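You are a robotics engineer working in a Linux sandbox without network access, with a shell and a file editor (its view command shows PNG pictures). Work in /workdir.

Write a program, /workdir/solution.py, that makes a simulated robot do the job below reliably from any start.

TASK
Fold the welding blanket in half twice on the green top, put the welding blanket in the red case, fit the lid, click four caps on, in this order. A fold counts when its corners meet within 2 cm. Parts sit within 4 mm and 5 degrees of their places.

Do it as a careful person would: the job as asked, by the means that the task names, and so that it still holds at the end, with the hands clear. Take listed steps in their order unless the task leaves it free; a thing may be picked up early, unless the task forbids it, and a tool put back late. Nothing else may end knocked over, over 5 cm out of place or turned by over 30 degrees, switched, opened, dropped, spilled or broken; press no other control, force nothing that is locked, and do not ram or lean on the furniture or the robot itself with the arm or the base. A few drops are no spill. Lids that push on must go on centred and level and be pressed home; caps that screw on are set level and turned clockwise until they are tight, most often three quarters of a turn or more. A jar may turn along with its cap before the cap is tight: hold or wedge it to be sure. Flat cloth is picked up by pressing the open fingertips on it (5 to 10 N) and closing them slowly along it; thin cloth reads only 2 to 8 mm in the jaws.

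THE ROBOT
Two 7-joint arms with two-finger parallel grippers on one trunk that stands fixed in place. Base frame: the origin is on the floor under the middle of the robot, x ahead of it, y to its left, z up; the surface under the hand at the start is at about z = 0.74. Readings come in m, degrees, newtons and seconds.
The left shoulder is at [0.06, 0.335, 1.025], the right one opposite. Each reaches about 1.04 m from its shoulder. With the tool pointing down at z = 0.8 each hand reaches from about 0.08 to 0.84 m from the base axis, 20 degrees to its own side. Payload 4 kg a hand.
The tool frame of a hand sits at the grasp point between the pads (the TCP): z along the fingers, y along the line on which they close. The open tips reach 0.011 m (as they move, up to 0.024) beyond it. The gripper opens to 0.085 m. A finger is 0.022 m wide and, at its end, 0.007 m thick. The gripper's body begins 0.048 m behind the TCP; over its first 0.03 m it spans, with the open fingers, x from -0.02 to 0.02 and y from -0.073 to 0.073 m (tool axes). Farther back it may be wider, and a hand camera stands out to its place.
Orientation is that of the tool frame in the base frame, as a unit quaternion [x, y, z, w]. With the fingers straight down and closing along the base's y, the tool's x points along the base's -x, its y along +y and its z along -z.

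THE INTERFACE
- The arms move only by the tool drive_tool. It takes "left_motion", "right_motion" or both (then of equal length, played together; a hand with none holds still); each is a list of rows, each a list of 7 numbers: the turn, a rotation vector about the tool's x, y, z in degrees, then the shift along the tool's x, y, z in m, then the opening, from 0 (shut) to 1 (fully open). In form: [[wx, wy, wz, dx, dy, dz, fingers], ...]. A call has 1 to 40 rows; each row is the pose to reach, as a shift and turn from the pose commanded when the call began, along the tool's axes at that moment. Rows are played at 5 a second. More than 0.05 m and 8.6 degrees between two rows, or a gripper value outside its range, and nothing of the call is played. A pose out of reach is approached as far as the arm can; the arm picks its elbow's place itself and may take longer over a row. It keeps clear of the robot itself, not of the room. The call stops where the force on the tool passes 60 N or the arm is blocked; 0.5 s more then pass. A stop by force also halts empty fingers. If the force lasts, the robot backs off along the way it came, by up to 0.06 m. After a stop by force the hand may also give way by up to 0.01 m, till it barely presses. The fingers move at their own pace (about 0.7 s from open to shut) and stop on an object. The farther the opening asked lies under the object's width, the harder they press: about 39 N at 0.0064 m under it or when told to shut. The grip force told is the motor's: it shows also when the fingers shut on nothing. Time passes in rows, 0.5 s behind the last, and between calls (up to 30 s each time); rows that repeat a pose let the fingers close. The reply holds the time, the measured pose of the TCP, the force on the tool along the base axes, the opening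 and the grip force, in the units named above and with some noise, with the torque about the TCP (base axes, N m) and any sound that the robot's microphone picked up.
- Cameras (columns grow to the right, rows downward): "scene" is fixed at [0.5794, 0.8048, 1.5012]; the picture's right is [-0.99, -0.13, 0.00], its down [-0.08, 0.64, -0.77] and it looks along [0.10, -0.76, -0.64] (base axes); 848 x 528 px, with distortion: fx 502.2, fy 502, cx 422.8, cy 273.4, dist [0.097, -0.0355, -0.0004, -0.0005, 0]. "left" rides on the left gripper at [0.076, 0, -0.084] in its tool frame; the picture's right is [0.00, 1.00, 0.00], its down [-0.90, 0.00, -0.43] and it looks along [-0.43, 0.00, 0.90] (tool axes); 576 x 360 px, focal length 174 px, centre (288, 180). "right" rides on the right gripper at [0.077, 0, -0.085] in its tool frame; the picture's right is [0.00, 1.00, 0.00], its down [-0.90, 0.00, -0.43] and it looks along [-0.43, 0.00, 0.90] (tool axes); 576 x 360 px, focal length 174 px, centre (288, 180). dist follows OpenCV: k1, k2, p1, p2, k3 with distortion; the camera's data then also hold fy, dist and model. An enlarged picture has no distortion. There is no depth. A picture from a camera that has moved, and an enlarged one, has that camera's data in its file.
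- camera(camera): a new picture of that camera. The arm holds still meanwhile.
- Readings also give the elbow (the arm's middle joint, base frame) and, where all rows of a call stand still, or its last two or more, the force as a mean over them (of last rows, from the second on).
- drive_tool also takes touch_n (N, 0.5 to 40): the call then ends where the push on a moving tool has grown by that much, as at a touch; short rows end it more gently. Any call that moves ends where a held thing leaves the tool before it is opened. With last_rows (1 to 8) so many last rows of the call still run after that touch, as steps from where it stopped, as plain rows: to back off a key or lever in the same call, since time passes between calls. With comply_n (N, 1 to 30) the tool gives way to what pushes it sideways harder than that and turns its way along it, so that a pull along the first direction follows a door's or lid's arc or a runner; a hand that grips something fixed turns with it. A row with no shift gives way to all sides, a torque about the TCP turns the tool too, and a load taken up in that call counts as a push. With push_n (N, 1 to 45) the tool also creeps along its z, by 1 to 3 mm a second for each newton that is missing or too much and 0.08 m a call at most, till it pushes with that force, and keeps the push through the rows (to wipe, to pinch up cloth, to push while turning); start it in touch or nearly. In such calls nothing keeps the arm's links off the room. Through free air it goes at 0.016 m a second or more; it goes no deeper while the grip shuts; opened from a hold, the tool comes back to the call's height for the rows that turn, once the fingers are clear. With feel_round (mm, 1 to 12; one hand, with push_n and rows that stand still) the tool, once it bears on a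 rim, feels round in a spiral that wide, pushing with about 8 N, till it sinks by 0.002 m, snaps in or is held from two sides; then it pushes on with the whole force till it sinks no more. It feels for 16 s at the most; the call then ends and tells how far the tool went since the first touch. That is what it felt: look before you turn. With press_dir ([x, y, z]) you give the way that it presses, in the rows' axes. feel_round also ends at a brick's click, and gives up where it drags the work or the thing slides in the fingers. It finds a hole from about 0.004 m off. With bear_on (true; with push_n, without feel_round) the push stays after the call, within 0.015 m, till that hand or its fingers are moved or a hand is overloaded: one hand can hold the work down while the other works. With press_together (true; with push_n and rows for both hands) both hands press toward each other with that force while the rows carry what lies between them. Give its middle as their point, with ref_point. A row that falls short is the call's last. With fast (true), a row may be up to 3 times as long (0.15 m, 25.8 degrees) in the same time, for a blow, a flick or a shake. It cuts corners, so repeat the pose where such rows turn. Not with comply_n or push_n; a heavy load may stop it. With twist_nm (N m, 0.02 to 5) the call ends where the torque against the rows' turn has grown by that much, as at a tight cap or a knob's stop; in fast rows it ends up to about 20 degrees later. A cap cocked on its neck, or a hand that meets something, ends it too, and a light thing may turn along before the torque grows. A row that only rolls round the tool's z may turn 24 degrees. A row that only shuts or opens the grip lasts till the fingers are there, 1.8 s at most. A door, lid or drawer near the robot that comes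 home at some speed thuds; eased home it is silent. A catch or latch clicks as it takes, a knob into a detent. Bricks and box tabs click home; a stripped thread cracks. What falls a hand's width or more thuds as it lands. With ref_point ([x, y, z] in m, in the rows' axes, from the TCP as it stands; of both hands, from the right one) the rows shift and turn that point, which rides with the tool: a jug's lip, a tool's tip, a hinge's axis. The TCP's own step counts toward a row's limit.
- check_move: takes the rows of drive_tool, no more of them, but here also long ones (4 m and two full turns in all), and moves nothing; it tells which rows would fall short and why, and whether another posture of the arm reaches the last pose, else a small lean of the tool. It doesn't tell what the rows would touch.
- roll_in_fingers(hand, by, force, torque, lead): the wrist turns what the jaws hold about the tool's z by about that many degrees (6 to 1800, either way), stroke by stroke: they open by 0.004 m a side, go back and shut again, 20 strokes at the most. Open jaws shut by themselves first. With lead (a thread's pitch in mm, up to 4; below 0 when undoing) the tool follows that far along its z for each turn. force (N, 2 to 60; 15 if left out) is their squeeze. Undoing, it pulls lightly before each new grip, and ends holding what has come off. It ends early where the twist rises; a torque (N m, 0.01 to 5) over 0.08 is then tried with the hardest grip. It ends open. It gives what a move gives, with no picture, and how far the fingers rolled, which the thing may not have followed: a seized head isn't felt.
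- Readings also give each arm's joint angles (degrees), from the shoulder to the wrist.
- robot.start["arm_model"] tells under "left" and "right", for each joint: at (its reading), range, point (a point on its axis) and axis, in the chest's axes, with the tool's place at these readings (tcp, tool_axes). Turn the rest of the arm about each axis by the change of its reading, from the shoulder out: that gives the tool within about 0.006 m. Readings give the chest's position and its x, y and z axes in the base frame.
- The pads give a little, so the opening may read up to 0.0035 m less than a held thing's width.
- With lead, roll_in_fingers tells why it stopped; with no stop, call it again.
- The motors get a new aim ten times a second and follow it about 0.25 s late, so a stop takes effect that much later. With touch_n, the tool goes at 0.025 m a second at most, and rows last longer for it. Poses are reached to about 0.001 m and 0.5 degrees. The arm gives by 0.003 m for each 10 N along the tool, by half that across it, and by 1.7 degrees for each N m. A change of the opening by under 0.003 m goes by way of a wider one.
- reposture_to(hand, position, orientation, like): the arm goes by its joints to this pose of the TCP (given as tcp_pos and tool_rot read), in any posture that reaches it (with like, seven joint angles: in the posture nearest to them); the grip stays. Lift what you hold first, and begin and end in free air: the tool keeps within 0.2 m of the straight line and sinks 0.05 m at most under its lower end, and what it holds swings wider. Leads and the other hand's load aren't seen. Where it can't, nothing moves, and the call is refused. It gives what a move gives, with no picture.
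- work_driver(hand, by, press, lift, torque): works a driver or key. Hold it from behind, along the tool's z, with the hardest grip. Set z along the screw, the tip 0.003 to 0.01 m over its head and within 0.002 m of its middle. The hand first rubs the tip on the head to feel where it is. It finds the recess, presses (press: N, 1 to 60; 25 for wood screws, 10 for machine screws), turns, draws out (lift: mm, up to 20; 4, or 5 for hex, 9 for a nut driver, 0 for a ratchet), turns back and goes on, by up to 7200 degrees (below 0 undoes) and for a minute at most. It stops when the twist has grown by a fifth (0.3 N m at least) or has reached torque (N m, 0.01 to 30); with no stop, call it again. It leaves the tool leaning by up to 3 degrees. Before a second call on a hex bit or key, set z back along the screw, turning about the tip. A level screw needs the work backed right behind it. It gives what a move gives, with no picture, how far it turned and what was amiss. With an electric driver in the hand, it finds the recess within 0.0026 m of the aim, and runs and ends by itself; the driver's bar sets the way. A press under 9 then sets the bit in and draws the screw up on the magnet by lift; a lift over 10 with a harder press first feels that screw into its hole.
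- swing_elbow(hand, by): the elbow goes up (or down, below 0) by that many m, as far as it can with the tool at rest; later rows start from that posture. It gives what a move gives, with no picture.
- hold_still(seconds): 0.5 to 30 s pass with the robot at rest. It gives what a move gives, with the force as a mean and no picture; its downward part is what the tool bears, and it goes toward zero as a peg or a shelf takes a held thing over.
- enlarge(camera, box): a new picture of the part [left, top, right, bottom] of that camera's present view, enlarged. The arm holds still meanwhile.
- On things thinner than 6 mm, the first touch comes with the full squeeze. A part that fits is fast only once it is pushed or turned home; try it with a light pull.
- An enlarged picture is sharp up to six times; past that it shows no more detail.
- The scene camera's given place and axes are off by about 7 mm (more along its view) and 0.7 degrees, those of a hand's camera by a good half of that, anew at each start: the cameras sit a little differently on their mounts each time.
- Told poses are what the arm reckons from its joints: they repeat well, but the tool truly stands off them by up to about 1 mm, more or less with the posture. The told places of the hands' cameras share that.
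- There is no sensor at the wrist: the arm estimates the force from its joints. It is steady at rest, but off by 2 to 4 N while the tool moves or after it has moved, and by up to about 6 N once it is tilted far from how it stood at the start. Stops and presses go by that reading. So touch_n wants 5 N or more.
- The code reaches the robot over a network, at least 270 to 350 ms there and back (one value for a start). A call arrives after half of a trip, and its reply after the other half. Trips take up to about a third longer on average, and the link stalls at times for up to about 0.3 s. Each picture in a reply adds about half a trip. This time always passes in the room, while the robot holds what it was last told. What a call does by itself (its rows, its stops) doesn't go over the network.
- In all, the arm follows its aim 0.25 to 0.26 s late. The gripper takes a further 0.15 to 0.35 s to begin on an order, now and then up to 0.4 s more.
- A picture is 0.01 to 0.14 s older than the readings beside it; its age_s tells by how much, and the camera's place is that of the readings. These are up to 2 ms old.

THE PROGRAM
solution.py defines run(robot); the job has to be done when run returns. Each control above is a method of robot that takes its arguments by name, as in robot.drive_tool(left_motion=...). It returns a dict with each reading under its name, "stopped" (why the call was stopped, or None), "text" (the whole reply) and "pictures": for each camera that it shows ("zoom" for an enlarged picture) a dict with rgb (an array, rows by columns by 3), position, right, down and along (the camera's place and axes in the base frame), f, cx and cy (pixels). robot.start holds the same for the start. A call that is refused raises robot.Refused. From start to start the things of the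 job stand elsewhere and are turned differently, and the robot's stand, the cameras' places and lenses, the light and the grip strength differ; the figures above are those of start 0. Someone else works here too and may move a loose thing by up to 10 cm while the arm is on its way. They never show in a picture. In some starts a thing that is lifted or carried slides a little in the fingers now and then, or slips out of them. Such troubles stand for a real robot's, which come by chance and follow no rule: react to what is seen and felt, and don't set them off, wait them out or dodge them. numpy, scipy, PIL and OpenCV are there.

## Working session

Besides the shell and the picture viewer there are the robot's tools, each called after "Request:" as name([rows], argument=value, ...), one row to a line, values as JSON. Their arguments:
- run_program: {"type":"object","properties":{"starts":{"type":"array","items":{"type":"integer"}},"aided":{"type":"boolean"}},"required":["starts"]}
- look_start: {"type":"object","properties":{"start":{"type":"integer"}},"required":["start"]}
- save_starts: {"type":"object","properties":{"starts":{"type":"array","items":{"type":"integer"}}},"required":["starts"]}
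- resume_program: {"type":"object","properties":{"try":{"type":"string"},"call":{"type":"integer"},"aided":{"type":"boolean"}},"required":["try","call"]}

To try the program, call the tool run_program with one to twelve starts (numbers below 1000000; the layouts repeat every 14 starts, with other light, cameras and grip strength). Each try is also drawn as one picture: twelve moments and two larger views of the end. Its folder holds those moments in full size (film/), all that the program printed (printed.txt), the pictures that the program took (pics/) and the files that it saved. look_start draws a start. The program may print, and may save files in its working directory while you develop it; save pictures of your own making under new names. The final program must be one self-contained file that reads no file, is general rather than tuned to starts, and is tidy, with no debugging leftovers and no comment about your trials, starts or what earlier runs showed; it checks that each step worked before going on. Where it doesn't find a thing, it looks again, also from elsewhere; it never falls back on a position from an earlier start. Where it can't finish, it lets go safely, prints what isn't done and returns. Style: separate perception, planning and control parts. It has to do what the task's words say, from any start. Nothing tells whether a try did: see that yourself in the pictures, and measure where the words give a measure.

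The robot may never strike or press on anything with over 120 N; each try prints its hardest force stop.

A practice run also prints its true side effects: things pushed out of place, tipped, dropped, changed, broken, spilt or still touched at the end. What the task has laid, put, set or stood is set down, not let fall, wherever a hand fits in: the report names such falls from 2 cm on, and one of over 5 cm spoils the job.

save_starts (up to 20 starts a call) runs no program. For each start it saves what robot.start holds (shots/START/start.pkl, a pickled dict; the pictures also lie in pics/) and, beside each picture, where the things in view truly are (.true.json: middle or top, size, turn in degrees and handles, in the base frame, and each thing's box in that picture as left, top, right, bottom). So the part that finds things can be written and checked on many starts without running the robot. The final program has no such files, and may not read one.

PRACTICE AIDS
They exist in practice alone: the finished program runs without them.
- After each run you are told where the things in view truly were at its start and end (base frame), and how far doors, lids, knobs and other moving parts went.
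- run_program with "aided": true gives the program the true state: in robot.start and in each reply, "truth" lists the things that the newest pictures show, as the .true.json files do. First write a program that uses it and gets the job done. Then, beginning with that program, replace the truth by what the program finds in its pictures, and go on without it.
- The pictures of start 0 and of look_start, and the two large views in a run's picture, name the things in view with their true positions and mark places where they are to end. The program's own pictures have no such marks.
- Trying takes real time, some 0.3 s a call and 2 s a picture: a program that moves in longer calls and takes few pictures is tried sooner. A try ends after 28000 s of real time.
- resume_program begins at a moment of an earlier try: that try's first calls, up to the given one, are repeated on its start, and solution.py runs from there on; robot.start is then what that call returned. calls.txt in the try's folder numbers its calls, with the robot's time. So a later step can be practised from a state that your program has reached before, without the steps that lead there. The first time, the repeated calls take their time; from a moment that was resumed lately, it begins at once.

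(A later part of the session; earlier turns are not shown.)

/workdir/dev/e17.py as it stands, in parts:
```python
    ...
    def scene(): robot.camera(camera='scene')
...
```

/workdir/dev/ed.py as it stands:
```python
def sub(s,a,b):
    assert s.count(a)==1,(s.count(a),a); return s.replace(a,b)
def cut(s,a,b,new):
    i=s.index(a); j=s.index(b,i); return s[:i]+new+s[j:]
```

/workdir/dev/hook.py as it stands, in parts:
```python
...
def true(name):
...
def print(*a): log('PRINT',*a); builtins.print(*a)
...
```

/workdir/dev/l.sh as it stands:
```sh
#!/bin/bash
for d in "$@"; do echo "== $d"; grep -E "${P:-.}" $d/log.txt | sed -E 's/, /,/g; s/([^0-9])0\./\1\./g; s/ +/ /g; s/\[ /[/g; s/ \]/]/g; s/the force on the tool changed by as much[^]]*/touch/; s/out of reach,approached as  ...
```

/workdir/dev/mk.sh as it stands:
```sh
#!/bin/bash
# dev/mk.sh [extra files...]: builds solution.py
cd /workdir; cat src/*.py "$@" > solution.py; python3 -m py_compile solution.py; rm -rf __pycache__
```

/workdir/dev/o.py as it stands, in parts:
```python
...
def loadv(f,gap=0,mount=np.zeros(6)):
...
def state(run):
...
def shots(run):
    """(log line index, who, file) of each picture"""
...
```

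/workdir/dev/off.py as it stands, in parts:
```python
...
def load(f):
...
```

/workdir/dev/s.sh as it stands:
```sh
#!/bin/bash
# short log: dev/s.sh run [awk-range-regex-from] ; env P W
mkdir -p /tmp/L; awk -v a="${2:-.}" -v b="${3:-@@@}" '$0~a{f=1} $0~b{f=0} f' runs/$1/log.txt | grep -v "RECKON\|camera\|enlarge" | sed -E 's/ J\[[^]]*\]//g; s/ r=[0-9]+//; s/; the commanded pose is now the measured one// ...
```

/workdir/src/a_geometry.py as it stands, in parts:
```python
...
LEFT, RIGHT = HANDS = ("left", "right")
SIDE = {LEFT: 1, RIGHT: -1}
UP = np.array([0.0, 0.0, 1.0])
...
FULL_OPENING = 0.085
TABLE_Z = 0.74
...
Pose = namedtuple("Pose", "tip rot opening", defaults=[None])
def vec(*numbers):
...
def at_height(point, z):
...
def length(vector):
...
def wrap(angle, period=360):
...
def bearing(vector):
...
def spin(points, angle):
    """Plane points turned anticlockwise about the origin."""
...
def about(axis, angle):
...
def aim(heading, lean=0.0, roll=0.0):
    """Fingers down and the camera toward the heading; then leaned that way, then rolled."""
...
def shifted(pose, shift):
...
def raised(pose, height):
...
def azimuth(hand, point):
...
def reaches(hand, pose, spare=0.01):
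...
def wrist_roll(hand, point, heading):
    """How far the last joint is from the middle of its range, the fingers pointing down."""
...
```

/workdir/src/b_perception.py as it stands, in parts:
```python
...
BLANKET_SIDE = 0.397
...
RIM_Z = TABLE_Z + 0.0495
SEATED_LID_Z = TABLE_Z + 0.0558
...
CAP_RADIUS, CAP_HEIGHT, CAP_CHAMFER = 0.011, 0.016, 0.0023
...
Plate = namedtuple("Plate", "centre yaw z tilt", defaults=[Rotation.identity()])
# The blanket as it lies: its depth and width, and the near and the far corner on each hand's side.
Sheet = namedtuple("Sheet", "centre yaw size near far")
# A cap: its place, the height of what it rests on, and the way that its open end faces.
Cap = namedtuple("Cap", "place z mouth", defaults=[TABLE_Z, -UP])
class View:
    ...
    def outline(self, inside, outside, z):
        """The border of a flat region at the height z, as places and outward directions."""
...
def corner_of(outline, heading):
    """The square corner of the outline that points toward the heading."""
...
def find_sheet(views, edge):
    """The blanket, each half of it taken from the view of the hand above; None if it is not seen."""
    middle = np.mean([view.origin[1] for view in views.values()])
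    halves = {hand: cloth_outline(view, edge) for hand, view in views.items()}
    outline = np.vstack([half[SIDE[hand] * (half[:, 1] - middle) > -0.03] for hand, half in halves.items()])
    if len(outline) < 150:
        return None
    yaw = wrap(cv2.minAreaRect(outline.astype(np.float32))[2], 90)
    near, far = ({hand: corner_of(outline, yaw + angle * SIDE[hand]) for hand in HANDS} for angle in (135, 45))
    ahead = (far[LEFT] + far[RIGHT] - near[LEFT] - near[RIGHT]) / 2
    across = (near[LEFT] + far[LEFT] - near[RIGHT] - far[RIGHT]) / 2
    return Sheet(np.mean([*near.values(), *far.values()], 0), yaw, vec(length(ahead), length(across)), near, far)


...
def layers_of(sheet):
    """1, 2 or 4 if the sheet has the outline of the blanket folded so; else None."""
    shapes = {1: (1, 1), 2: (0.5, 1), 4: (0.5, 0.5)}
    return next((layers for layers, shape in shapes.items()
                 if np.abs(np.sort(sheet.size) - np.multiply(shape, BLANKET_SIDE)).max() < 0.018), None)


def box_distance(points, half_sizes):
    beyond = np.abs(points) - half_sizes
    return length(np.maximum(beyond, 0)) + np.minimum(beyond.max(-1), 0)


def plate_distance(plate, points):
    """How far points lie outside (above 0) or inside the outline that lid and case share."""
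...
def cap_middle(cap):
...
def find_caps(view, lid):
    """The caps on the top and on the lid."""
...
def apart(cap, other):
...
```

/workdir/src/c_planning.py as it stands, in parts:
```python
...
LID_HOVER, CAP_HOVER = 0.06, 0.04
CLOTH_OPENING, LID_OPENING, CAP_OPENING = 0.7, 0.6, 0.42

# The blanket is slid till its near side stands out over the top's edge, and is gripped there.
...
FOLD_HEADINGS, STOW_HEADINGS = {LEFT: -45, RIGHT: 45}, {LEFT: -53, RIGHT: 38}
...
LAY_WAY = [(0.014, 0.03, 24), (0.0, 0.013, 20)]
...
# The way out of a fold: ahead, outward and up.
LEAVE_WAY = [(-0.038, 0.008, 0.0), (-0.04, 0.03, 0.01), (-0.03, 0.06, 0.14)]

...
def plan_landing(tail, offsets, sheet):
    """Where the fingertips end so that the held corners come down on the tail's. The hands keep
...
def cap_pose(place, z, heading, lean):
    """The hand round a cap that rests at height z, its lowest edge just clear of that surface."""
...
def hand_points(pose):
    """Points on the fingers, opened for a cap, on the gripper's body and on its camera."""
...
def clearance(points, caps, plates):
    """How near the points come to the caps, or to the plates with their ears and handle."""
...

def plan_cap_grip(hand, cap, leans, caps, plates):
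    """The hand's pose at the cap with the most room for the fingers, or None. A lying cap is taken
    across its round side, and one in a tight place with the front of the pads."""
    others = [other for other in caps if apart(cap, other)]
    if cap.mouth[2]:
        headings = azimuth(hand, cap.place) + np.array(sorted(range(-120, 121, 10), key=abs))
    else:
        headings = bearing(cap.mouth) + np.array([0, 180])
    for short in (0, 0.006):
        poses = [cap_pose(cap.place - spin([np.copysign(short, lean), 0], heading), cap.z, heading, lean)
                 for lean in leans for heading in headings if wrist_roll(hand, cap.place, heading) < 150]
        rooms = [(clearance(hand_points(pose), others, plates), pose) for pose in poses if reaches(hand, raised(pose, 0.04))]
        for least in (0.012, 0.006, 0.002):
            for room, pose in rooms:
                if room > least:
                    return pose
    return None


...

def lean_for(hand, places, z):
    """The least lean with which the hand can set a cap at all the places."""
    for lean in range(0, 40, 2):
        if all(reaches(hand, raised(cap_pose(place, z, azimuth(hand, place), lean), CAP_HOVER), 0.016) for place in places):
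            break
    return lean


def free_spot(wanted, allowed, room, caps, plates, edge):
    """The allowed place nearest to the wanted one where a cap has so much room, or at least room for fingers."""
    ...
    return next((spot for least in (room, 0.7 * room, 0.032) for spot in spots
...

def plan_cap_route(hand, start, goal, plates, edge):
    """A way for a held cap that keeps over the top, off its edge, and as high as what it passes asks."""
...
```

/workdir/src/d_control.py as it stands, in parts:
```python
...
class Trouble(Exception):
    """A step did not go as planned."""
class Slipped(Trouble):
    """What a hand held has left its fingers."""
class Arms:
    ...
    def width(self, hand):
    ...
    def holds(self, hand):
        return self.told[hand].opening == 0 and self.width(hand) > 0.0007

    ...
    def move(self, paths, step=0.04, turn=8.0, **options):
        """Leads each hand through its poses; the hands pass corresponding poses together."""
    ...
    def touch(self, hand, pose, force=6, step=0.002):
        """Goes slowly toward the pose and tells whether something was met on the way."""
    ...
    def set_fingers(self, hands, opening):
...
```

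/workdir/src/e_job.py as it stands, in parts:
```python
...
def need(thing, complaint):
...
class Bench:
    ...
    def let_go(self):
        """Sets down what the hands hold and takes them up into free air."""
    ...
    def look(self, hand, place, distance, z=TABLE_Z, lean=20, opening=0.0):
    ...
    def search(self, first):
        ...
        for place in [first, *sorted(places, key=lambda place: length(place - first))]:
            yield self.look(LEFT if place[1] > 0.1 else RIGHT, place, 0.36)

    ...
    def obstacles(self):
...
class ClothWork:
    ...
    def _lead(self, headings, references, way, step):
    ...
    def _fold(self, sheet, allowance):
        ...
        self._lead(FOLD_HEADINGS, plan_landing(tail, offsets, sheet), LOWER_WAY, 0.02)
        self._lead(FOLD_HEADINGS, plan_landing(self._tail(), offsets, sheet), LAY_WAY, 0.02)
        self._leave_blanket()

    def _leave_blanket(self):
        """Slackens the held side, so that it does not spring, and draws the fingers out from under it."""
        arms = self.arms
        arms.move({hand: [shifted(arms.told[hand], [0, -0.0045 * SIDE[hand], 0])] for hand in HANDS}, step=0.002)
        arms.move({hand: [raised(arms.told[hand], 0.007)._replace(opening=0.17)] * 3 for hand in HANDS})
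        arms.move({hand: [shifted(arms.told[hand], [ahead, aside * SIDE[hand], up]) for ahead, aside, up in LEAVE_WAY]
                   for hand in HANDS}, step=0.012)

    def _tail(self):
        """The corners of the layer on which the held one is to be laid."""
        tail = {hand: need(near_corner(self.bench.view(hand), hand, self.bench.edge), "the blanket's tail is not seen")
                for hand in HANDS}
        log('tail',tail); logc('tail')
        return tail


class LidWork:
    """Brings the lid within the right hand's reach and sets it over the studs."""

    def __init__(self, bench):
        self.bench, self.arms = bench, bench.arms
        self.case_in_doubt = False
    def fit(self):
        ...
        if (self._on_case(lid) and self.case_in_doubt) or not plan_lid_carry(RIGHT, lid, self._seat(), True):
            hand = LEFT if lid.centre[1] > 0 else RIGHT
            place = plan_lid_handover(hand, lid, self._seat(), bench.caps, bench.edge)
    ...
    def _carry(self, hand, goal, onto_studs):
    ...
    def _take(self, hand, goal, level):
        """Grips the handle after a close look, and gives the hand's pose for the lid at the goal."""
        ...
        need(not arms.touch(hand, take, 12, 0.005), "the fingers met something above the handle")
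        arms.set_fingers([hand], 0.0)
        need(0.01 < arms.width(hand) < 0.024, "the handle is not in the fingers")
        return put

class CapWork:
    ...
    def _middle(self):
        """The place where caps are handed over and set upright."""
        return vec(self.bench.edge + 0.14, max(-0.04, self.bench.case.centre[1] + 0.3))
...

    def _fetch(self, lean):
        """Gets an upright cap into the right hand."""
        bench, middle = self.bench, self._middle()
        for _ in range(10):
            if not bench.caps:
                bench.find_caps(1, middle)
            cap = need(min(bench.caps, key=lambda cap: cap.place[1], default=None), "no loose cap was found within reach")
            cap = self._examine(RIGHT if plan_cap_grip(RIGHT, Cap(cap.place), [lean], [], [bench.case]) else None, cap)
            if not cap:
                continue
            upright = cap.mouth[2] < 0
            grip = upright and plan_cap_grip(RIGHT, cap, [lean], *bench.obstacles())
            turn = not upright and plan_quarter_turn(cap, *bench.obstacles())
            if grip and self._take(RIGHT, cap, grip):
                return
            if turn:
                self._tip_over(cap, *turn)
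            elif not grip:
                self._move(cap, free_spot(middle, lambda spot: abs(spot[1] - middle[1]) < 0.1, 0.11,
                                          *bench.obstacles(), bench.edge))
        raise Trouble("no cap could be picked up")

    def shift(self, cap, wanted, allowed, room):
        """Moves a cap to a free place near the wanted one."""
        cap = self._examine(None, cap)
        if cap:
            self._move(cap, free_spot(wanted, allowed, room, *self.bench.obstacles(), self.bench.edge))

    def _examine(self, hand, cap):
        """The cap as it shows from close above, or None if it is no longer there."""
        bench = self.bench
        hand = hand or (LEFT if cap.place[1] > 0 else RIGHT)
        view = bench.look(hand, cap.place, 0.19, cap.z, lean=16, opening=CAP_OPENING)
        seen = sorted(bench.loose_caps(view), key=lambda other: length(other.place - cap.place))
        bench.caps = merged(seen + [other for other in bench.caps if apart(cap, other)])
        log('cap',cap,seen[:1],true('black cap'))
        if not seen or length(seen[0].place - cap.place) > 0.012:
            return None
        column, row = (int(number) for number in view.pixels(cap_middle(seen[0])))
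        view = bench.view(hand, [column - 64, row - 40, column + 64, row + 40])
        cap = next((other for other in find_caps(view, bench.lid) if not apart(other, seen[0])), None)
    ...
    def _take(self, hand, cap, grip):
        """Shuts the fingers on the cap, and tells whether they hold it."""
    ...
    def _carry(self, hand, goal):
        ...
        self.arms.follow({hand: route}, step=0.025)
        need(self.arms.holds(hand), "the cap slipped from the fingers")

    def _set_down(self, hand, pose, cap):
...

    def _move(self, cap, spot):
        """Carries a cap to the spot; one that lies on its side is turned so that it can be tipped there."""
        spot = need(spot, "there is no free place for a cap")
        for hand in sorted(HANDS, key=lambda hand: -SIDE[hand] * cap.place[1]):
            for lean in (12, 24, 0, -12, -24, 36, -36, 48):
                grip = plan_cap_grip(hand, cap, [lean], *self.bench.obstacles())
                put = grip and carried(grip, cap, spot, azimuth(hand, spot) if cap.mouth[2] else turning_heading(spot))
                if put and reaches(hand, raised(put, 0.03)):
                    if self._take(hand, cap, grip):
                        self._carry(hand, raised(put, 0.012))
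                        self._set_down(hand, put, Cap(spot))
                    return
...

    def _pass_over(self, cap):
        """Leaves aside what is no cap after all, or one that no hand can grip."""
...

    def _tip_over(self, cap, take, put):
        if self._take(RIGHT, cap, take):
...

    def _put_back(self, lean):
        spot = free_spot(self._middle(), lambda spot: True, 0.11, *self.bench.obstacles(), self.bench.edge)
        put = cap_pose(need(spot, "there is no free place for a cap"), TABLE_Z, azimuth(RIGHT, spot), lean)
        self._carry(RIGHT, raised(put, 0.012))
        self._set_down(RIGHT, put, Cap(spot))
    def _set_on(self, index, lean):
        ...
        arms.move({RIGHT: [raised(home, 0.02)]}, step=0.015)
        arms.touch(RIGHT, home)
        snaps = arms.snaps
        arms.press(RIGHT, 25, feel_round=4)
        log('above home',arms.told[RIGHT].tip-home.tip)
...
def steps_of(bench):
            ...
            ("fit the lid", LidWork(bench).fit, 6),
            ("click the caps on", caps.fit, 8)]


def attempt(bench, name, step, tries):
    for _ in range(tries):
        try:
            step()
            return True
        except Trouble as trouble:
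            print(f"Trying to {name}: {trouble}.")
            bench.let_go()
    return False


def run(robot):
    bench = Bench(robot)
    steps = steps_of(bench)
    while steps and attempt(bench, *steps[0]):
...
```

```bash
cd /workdir && python3 - <<'E'
import sys; sys.path.insert(0,'dev')
from ed import *
p='src/c_planning.py'; s=open(p).read()
s=sub(s,"CLOTH_OPENING, LID_OPENING, CAP_OPENING = 0.7, 0.6, 0.42\n","CLOTH_OPENING, LEAVE_OPENING, LID_OPENING, CAP_OPENING = 0.7, 0.33, 0.6, 0.42\nCAP_SQUEEZE = 0.0033\n")
s=sub(s,"LEAVE_WAY = [(-0.038, 0.008, 0.0), (-0.04, 0.03, 0.01), (-0.03, 0.06, 0.14)]","LEAVE_WAY = [(-0.038, 0.008, 0.0), (-0.04, 0.03, 0.01), (-0.04, 0.035, 0.04)]")
s=cut(s,"def plan_cap_grip","def lean_for",'''def plan_cap_grip(hand, cap, lean, caps, plates, headings=None):
    """The hand's pose at the cap with the most room for the fingers, or None. One in a tight place
    is taken with the front of the pads."""
    others = [other for other in caps if apart(cap, other)]
    if headings is None:
        headings = azimuth(hand, cap.place) + np.array(sorted(range(-120, 121, 10), key=abs))
    for short in (0, 0.006):
        poses = [cap_pose(cap.place - spin([np.copysign(short, lean), 0], heading), cap.z, heading, lean)
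                 for heading in headings if wrist_roll(hand, cap.place, heading) < 150]
        rooms = [(clearance(hand_points(pose), others, plates), pose) for pose in poses if reaches(hand, raised(pose, 0.04))]
        for least in (0.012, 0.006, 0.002):
            for room, pose in rooms:
                if room > least:
                    return pose
    return None


def heading_of(pose):
    return bearing(pose.rot.apply([1, 0, 0]))


def gripped_width(pose, cap):
    return CAP_HEIGHT if abs(pose.rot.apply([0, 1, 0]) @ cap.mouth) > 0.7 else 2 * CAP_RADIUS


def carried(pose, cap, spot, turn):
    """The pose of the hand that has the cap, turned by an angle and setting it on the top at the spot."""
    turn = about("z", turn)
    return Pose(at_height(spot, TABLE_Z) + turn.apply(pose.tip - at_height(cap.place, cap.z)), turn * pose.rot)


def plan_cap_move(cap, spot, caps, plates):
    """A hand with its poses at the cap and at the spot, or None. A lying cap is taken across its
    round side or by its ends, and is laid so that it can be tipped there."""
    for lean in (12, 24, 0, -12, -24, 36, -36, 48, 56):
        for hand in sorted(HANDS, key=lambda hand: -SIDE[hand] * cap.place[1]):
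            for angle in [None] if cap.mouth[2] else (0, 180, 90, -90):
                grip = plan_cap_grip(hand, cap, lean, caps, plates, None if angle is None else [bearing(cap.mouth) + angle])
                if not grip:
                    continue
                axis = turning_heading(spot) + (angle or 0)
                for heading in [azimuth(hand, spot)] if angle is None else (axis, axis + 180):
                    put = carried(grip, cap, spot, heading - heading_of(grip))
                    if (reaches(hand, raised(put, 0.03)) and wrist_roll(hand, spot, heading) < 150
                            and clearance(hand_points(put), [other for other in caps if apart(cap, other)], plates) > 0.004):
                        return hand, grip, put
    return None


def nearer_hand(place):
    return LEFT if place[1] > 0 else RIGHT


def turning_heading(place):
    """The heading at which the nearer hand can lean far both ways."""
    hand = nearer_hand(place)
    return azimuth(hand, place) + 90 * SIDE[hand]


def plan_quarter_turn(cap, caps, plates):
    """A hand with its poses before and after it tips a toppled cap a quarter turn toward upright, or None."""
    hand, heading, leans = nearer_hand(cap.place), turning_heading(cap.place), (60, -30)
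    if not cap.mouth[2]:
        heading += wrap(bearing(cap.mouth) - heading, 180)
        leans = leans if cap.mouth[:2] @ spin([1, 0], heading) > 0 else leans[::-1]
    before, after = (aim(heading, lean) for lean in leans)
    turn = after * before.inv()
    turned = cap._replace(mouth=turn.apply(cap.mouth).round(6))
    take = Pose(at_height(cap.place, cap.z + (0.012 if leans[0] > 0 else 0.009)), before)
    put = Pose(cap_middle(turned) + turn.apply(take.tip - cap_middle(cap)), after)
    put = raised(put, max(0, cap.z + 0.001 - hand_points(put)[:12, 2].min()))
    others = [other for other in caps if apart(cap, other)]
    possible = all(reaches(hand, raised(pose, 0.035)) and clearance(hand_points(pose), others, plates) > 0.02
                   for pose in (take, put))
    return (hand, take, put) if possible and abs(heading - turning_heading(cap.place)) < 25 else None


def can_tip_at(spot, caps, plates):
    """Whether a cap that lies about at the spot, a little askew, can be tipped there."""
    heading = turning_heading(spot)
    return all(plan_quarter_turn(Cap(spot + shift, TABLE_Z, at_height(spin([1, 0], heading + skew), 0)), caps, plates)
               for shift, skew in (((0.004, 0.004), 6), ((0.004, -0.004), -6)))


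''')
s=cut(s,"def free_spot","def plan_cap_route",'''def free_spots(wanted, room, caps, plates, edge):
    """Places for a cap with so much room round it; those near the wanted one and well off the edge first."""
    spots = [vec(edge + x, wanted[1] + y) for x in np.arange(0.06, 0.21, 0.02) for y in np.arange(-0.3, 0.31, 0.02)]
    spots.sort(key=lambda spot: length(spot - wanted) + 3 * max(0, edge + 0.14 - spot[0]))
    return (spot for spot in spots if clearance(at_height(spot, TABLE_Z)[None], caps, plates) > room)


''')
open(p,'w').write(s)
E
grep -n "caps.shift\|clear_room" src/e_job.py; for d in runs/043_*; do P="_set_down|^zoom" W=100 dev/s.sh ${d#runs/} "STEP 1" "STEP 2" | grep -v release | sed "s/^/${d#runs/} /"; done
```

```text
135:    def clear_room(self):
144:            self.caps.shift(cap, vec(cap.place[0], limit + 0.06), lambda spot: spot[1] > limit + 0.05, 0.05)
576:            ("make room for folding", cloth.clear_room, 3),
043_start12 zoom C([.672 .1176] z.740 up)
043_start12 36 [touch<_set_down<_move] t=62.5 l [.5735 .2029 .7458] F[-.4,1.3,2.5] w.0216 g25
043_start13 zoom C([.6232 .1233] z.740 up)
043_start13 38 [touch<_set_down<_move] t=64.7 l [.5729 .1859 .7453] F[.1,-1.4,2.4] w.0216 g32
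043_start20 zoom C([.5505 .2253] z.740 up)
043_start20 36 [touch<_set_down<_move] t=64.8 l [.5697 .4852 .7458] F[-3.0,-.2,2.1] w.0216 g38
043_start23 zoom C([.5244 .1498] z.740 up)
043_start23 36 [touch<_set_down<_move] t=76.7 l [.5718 .4161 .745] F[.0,1.8,4.6] w.0216 g44
```

```bash
cd /workdir && python3 - <<'E'
import sys; sys.path.insert(0,'dev')
from ed import *
p='src/d_control.py'; s=open(p).read()
s=sub(s,"return self.told[hand].opening == 0 and self.width(hand) > 0.0007",'return self.reply[hand + "_grasp_force"] > 4 and self.width(hand) > 0.0007')
open(p,'w').write(s)
p='src/e_job.py'; s=open(p).read()
s=sub(s,"lambda spot: spot[1] > limit + 0.05, 0.05)","lambda spot: spot[1] > limit + 0.05)")
s=cut(s,"        self._lead(FOLD_HEADINGS, plan_landing(self._tail(), offsets, sheet), LAY_WAY, 0.02)","    def _tail",'''        self._lead(FOLD_HEADINGS, plan_landing(self._tail(), offsets, sheet), LAY_WAY, 0.02)
        corner = shifted(arms.told[RIGHT], [-0.008, -0.008, 0])
        self._leave_blanket()
        if layers_of(sheet) == 2:
            self._pat(corner)

    def _leave_blanket(self):
        """Slackens the held side, so that it does not spring. The hands then draw out one after the other."""
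        arms = self.arms
        arms.shift(LEFT, [0, -0.007, 0], step=0.002)
        for hand in HANDS:
            opened = raised(arms.told[hand], LEAVE_OPENING * FULL_OPENING / 2)._replace(opening=LEAVE_OPENING)
            arms.move({hand: [opened] * 3})
            arms.move({hand: [shifted(opened, [ahead, aside * SIDE[hand], up]) for ahead, aside, up in LEAVE_WAY]}, step=0.012)

    def _pat(self, corner):
        """Lays the corners flat that stand up after the right hand's grip."""
        arms = self.arms
        clear = arms.told[RIGHT]
        arms.move({RIGHT: [raised(corner, 0.05), raised(corner, 0.015)]}, step=0.015)
        arms.touch(RIGHT, raised(corner, -0.012))
        arms.move({RIGHT: [raised(corner, 0.04), clear]}, step=0.015)

''')
s=sub(s,"yield self.look(LEFT if place[1] > 0.1 else RIGHT, place, 0.36)","yield self.look(nearer_hand(place - [0, 0.1]), place, 0.36)")
s=sub(s,"hand = LEFT if lid.centre[1] > 0 else RIGHT","hand = nearer_hand(lid.centre)")
s=sub(s,"hand = hand or (LEFT if cap.place[1] > 0 else RIGHT)\n        ","")
s=sub(s,'"""The place where caps are handed over and set upright."""','"""The place where caps are handed over."""')
s=cut(s,"    def _fetch","    def _examine",'''    def _fetch(self, lean):
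        """Gets an upright cap into the right hand."""
        bench, middle = self.bench, self._middle()

        def at_hand(spot):
            return plan_cap_grip(RIGHT, Cap(spot), lean, [], [bench.case]) is not None

        for _ in range(12):
            if not bench.caps:
                bench.find_caps(1, middle)
            cap = need(min(bench.caps, key=lambda cap: cap.place[1], default=None), "no loose cap was found within reach")
            cap = self._examine(RIGHT if at_hand(cap.place) else nearer_hand(cap.place), cap)
            if not cap:
                continue
            if cap.mouth[2] >= 0:
                self._turn_upward(cap)
                continue
            grip = plan_cap_grip(RIGHT, cap, lean, *bench.obstacles())
            if not grip:
                self._move(cap, self._free_spot(middle, lambda spot: at_hand(spot + 0.005)))
            elif self._take(RIGHT, cap, grip):
                return
        raise Trouble("no cap could be picked up")

    def _turn_upward(self, cap):
        """Tips a toppled cap a quarter turn toward upright, or brings it to where that can be done."""
        caps, plates = self.bench.obstacles()
        turn = plan_quarter_turn(cap, caps, plates)
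        if not turn:
            others, middle = [other for other in caps if apart(cap, other)], self._middle()
            wanted = vec(middle[0] + 0.04, np.clip(cap.place[1], middle[1], middle[1] + 0.3))
            self._move(cap, self._free_spot(wanted, lambda spot: can_tip_at(spot, others, plates)))
            return
        hand, take, put = turn
        if self._take(hand, cap, take):
            self.arms.move({hand: [raised(take, 0.015), raised(put, 0.015)]}, step=0.01)
            self._set_down(hand, put, Cap(cap.place))

    def shift(self, cap, wanted, allowed):
        """Moves a cap to a free place near the wanted one."""
        cap = self._examine(nearer_hand(cap.place), cap)
        if cap:
            self._move(cap, self._free_spot(wanted, allowed))

    def _free_spot(self, wanted, allowed=lambda spot: True):
        spots = (spot for room in (0.05, 0.032) for spot in free_spots(wanted, room, *self.bench.obstacles(), self.bench.edge))
        return need(next(filter(allowed, spots), None), "there is no free place for a cap")

''')
s=sub(s,'''        arms.set_fingers([hand], 0.0)
        if not 0.018 < arms.width(hand) < 0.0235:
''','''        width = gripped_width(grip, cap)
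        arms.set_fingers([hand], (width - CAP_SQUEEZE) / FULL_OPENING)
        if not arms.holds(hand) or abs(arms.width(hand) - width) > 0.002:
''')
s=sub(s,'''        need(self.arms.holds(hand), "the cap slipped from the fingers")
''','''        if not self.arms.holds(hand):
            raise Slipped("the cap slipped from the fingers")
''')
s=cut(s,"    def _move(self","    def _pass_over",'''    def _move(self, cap, spot):
        plan = plan_cap_move(cap, spot, *self.bench.obstacles())
        if not plan:
            self._pass_over(cap)
            return
        hand, grip, put = plan
        if self._take(hand, cap, grip):
            self._carry(hand, raised(put, 0.012))
            self._set_down(hand, put, Cap(spot))

''')
s=cut(s,"    def _tip_over","        self._carry(RIGHT, raised(put, 0.012))",'''    def _put_back(self, lean):
        spot = self._free_spot(self._middle())
        put = cap_pose(spot, TABLE_Z, azimuth(RIGHT, spot), lean)
''')
s=sub(s,'''        arms.touch(RIGHT, home)
''','''        arms.touch(RIGHT, home)
        arms.set_fingers([RIGHT], 0.0)
''')
s=cut(s,"def attempt","def run",'''def attempt(bench, name, step, tries):
    """Repeats a step till it has worked. A slip uses up only a part of a try."""
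    while tries > 0:
        try:
            step()
            return True
        except Trouble as trouble:
            print(f"Trying to {name}: {trouble}.")
            tries -= 0.25 if isinstance(trouble, Slipped) else 1
            bench.let_go()
    return False


''')
s=sub(s,"caps.fit, 8)","caps.fit, 6)")
open(p,'w').write(s)
p='src/c_planning.py'; s=open(p).read()
s=sub(s,"(-0.04, 0.035, 0.04)]","(-0.03, 0.06, 0.135)]")
open(p,'w').write(s)
p='src/b_perception.py'; s=open(p).read()
s=sub(s,'''# The blanket as it lies: its depth and width, and the near and the far corner on each hand's side.
Sheet = namedtuple("Sheet", "centre yaw size near far")''','''# The blanket as it lies: its depth and width, the near and the far corner on each hand's side,
# and the sides of the least rectangle round it.
Sheet = namedtuple("Sheet", "centre size near far bounds")''')
s=sub(s,'''    yaw = wrap(cv2.minAreaRect(outline.astype(np.float32))[2], 90)
    near, far = ({hand: corner_of(outline, yaw + angle * SIDE[hand]) for hand in HANDS} for angle in (135, 45))''','''    _, bounds, yaw = cv2.minAreaRect(outline.astype(np.float32))
    near, far = ({hand: corner_of(outline, wrap(yaw, 90) + angle * SIDE[hand]) for hand in HANDS} for angle in (135, 45))''')
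s=sub(s,"0), yaw, vec(length(ahead), length(across)), near, far)","0), vec(length(ahead), length(across)), near, far, bounds)")
open(p,'w').write(s)
E
grep -n "sheet.yaw" src/*.py; rm runs/043_start20/$(ls -S runs/043_start20 | grep state | tail -1)
python3 - <<'E'
exec(open('/workdir/dev/o.py').read())
print([t for t in (lambda j:j['things'] if isinstance(j,dict) else j)(json.load(open(glob.glob('/workdir/shots/0/pics/*scene.true.json')[0]))) if t['name']=='green top'])
for run in ['043_start20','043_start23','043_start24','043_start25','043_start8','037_start2','037_start7']:
    st=state(run); L,S=shots(run); S=[s for s in S if '_measure' in s[1]][:22]; o=[]
    for a,b in zip(S[::2],S[1::2]):
        views={LEFT:loadv(a[2],0,st['mounts'][LEFT]),RIGHT:loadv(b[2],0,st['mounts'][RIGHT])}
        o.append('%d/%d'%tuple(1000*np.sort(find_sheet(views,st['edge']).bounds)))
    print(run,*o)
# feasibility map for toppled caps
for yt in (-.1,.1):
    case=Plate(vec(.715,yt-.385),-90,RIM_Z); plates=[case,case._replace(z=SEATED_LID_Z)]; edge=.511
    middle=vec(edge+.14,max(-.04,case.centre[1]+.3)); t=time.time()
    for x in np.arange(1.05,.52,-.06):
        row=''
        for y in np.arange(.7,-.8,-.07)+yt:
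            if plate_distance(case,vec(x,y))<.012: row+='  #  '; continue
            wanted = vec(middle[0] + 0.04, np.clip(y, middle[1], middle[1] + 0.3))
            spot=next(s for s in free_spots(wanted,.05,[],plates,edge) if can_tip_at(s,[],plates))
            for m in (UP,vec(1,0,0),vec(.707,.707,0),vec(0,1,0)):
                cap=Cap(vec(x,y),TABLE_Z,m)
                p=plan_cap_move(cap,spot,[],plates)
                row+='T' if plan_quarter_turn(cap,[],plates) else p[0][0] if p else '.'
            row+=' '
        print('%.2f'%x,row)
    print(time.time()-t)
E
```

```text
[{'name': 'green top', 'top': [0.87, -0.05, 0.74], 'size': [1.29, 0.71], 'yaw': -90.0}]
043_start20 410/411 398/414 210/407 210/407 206/406 205/207 205/207 204/205
043_start23 409/412 399/413 211/405 211/404 207/403 205/211 206/210 203/210
043_start24 411/414 403/412 209/406 209/406 206/408 207/212 208/212 203/208
043_start25 410/412 400/410 207/406 207/405 204/408 206/211 206/211 203/209
043_start8 409/410 395/409 208/405 208/404 205/404 206/399 219/228 219/228 205/226 203/224 203/223
037_start2 411/415 402/411 209/407 209/407 206/413 207/209 206/209 205/207
037_start7 411/412 401/410 207/406 207/407 203/411 205/208 205/208 205/205
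1.05 .... .... ll.l ll.l ll.l ll.l ll.l .... .... .... .... r... rr.r rr.r rr.r rr.r .... .... .... .... .... .... 
0.99 ll.l ll.l ll.l ll.l ll.l ll.l ll.l ll.l ll.l rr.r rr.r rr.r rr.r rr.r rr.r rr.r rr.r rr.r r... .... .... .... 
0.93 llll llll llll llll llll llll llll llll llll rrrr rrrr rrrr rrrr rrrr rr.r rr.r rr.r rr.r rr.r rrrr r.r. .... 
0.87 llll llll llll llll llll llll llll llll llll rrrr rrrr rrrr rrrr r.r. ....   #    #  .... r.r. rrrr rrrr r.r. 
0.81 llll llll llll llll llll llll llll llll llll rrrr rrrr rrrr rrrr r.r.   #    #    #    #  r... rrrr rrrr rrrr 
0.75 llll llll llll llll llll llll llll llll llll rrrr rrrr rrrr rrrr rrrr   #    #    #    #  rrrr rrrr rrrr rrrr 
0.69 llll Tlll TllT TllT TllT Tlll Tlll llll llll rrrr rrrr Trrr rrrr rrrr   #    #    #    #  rrrr rrrr rrrr rrrr 
0.63 TllT TllT TllT TllT TllT TllT Tlll TlTl TlTl Trrr Trrr Trrr rrrr rrrr   #    #    #    #  rrrr rrrr rrrr rrrr 
0.57 Tlll TllT TllT TllT TllT TllT TllT TlTl TlTl Trrr Trrr TrrT rrrr rrrr rr.r   #    #  rr.r rrrr rrrr rrrr rrrr 
7.495666027069092
1.05 .... .... .... .... .... ll.l ll.l ll.l ll.l l... .... .... .... .... rr.r rr.r rr.r rr.r rr.r .... .... .... 
0.99 .... .... l... ll.l ll.l ll.l ll.l ll.l ll.l ll.l ll.l ll.l rr.r rr.r rr.r rr.r rr.r rr.r rr.r rr.r rr.r r... 
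0.93 l.l. llll llll llll llll llll llll llll llll llll llll llll rrrr rrlr rr.r rr.r rr.r rr.r rr.r rrrr rrrr rrrr 
0.87 llll llll llll llll llll llll llll llll llll llll llll llll rrrr r.r. ....   #    #  .... r.r. rrrr rrrr rrrr 
0.81 llll llll llll llll llll llll llll llll llll llll llll llll rrrr r.r.   #    #    #    #  r.r. rrrr rrrr rrrr 
0.75 llll llll llll llll llll llll llll llll llll llll llll llll rrrr rrrr   #    #    #    #  rrrr rrrr rrrr rrrr 
0.69 llll llll llll llll TllT TllT TllT TllT Tlll Tlll llll llll rrrr rrrr   #    #    #    #  rrrr rrrr rrrr rrrr 
0.63 llll llll Tlll TllT TllT TllT TllT TllT TllT Tlll TlTl TlTl rrrr rrrr   #    #    #    #  rrrr rrrr TrrT Trrr 
0.57 llll Tlll Tlll Tlll TllT TllT TllT TllT TllT TllT TlTl TlTl rrrr rrrr rr.r   #    #  rr.r rrrr rrTr TrTr Trrr 
7.29492449760437
```

```bash
cd /workdir && python3 - <<'E'
import sys; sys.path.insert(0,'dev')
from ed import *
p='src/c_planning.py'; s=open(p).read()
s=sub(s,"np.arange(-0.3, 0.31, 0.02)","np.arange(-0.26, 0.27, 0.02)")
s=sub(s,'''def plan_quarter_turn(cap, caps, plates):
    """A hand with its poses before and after it tips a toppled cap a quarter turn toward upright, or None."""
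''','''def plan_quarter_turn(cap, caps, plates, edge):
    """A hand with its poses before and after it tips a toppled cap a quarter turn toward upright.
    None where it cannot, or where the cap might roll off the top."""
''')
s=sub(s,"    return (hand, take, put) if possible and abs(heading - turning_heading(cap.place)) < 25 else None","    askew = abs(heading - turning_heading(cap.place))\n    return (hand, take, put) if possible and askew < 25 and cap.place[0] > edge + 0.09 else None")
s=sub(s,"def can_tip_at(spot, caps, plates):","def can_tip_at(spot, caps, plates, edge):")
s=cut(s,"    heading = turning_heading(spot)\n    return all(","def lean_for",'''    mouths = {side: at_height(spin([1, 0], turning_heading(spot) + 6 * side), 0) for side in (1, -1)}
    return all(plan_quarter_turn(Cap(spot + [0.004, 0.004 * side], TABLE_Z, mouth), caps, plates, edge)
               for side, mouth in mouths.items())


''')
open(p,'w').write(s)
p='src/e_job.py'; s=open(p).read()
s=sub(s,'''        caps, plates = self.bench.obstacles()
        turn = plan_quarter_turn(cap, caps, plates)''','''        (caps, plates), edge = self.bench.obstacles(), self.bench.edge
        turn = plan_quarter_turn(cap, caps, plates, edge)''')
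s=sub(s,"can_tip_at(spot, others, plates)","can_tip_at(spot, others, plates, edge)")
open(p,'w').write(s)
p='src/b_perception.py'; s=open(p).read()
s=cut(s,"    shapes = {1: (1, 1)","def box_distance",'''    for layers, shape in {1: (1, 1), 2: (0.5, 1), 4: (0.5, 0.5)}.items():
        size = np.multiply(shape, BLANKET_SIDE)
        if np.abs(np.sort(sheet.size) - size).max() < 0.018 and (np.sort(sheet.bounds) - size).max() < 0.025:
            return layers
    return None


''')
open(p,'w').write(s)
E
dev/mk.sh dev/hook.py
```

```text
(no output)
```

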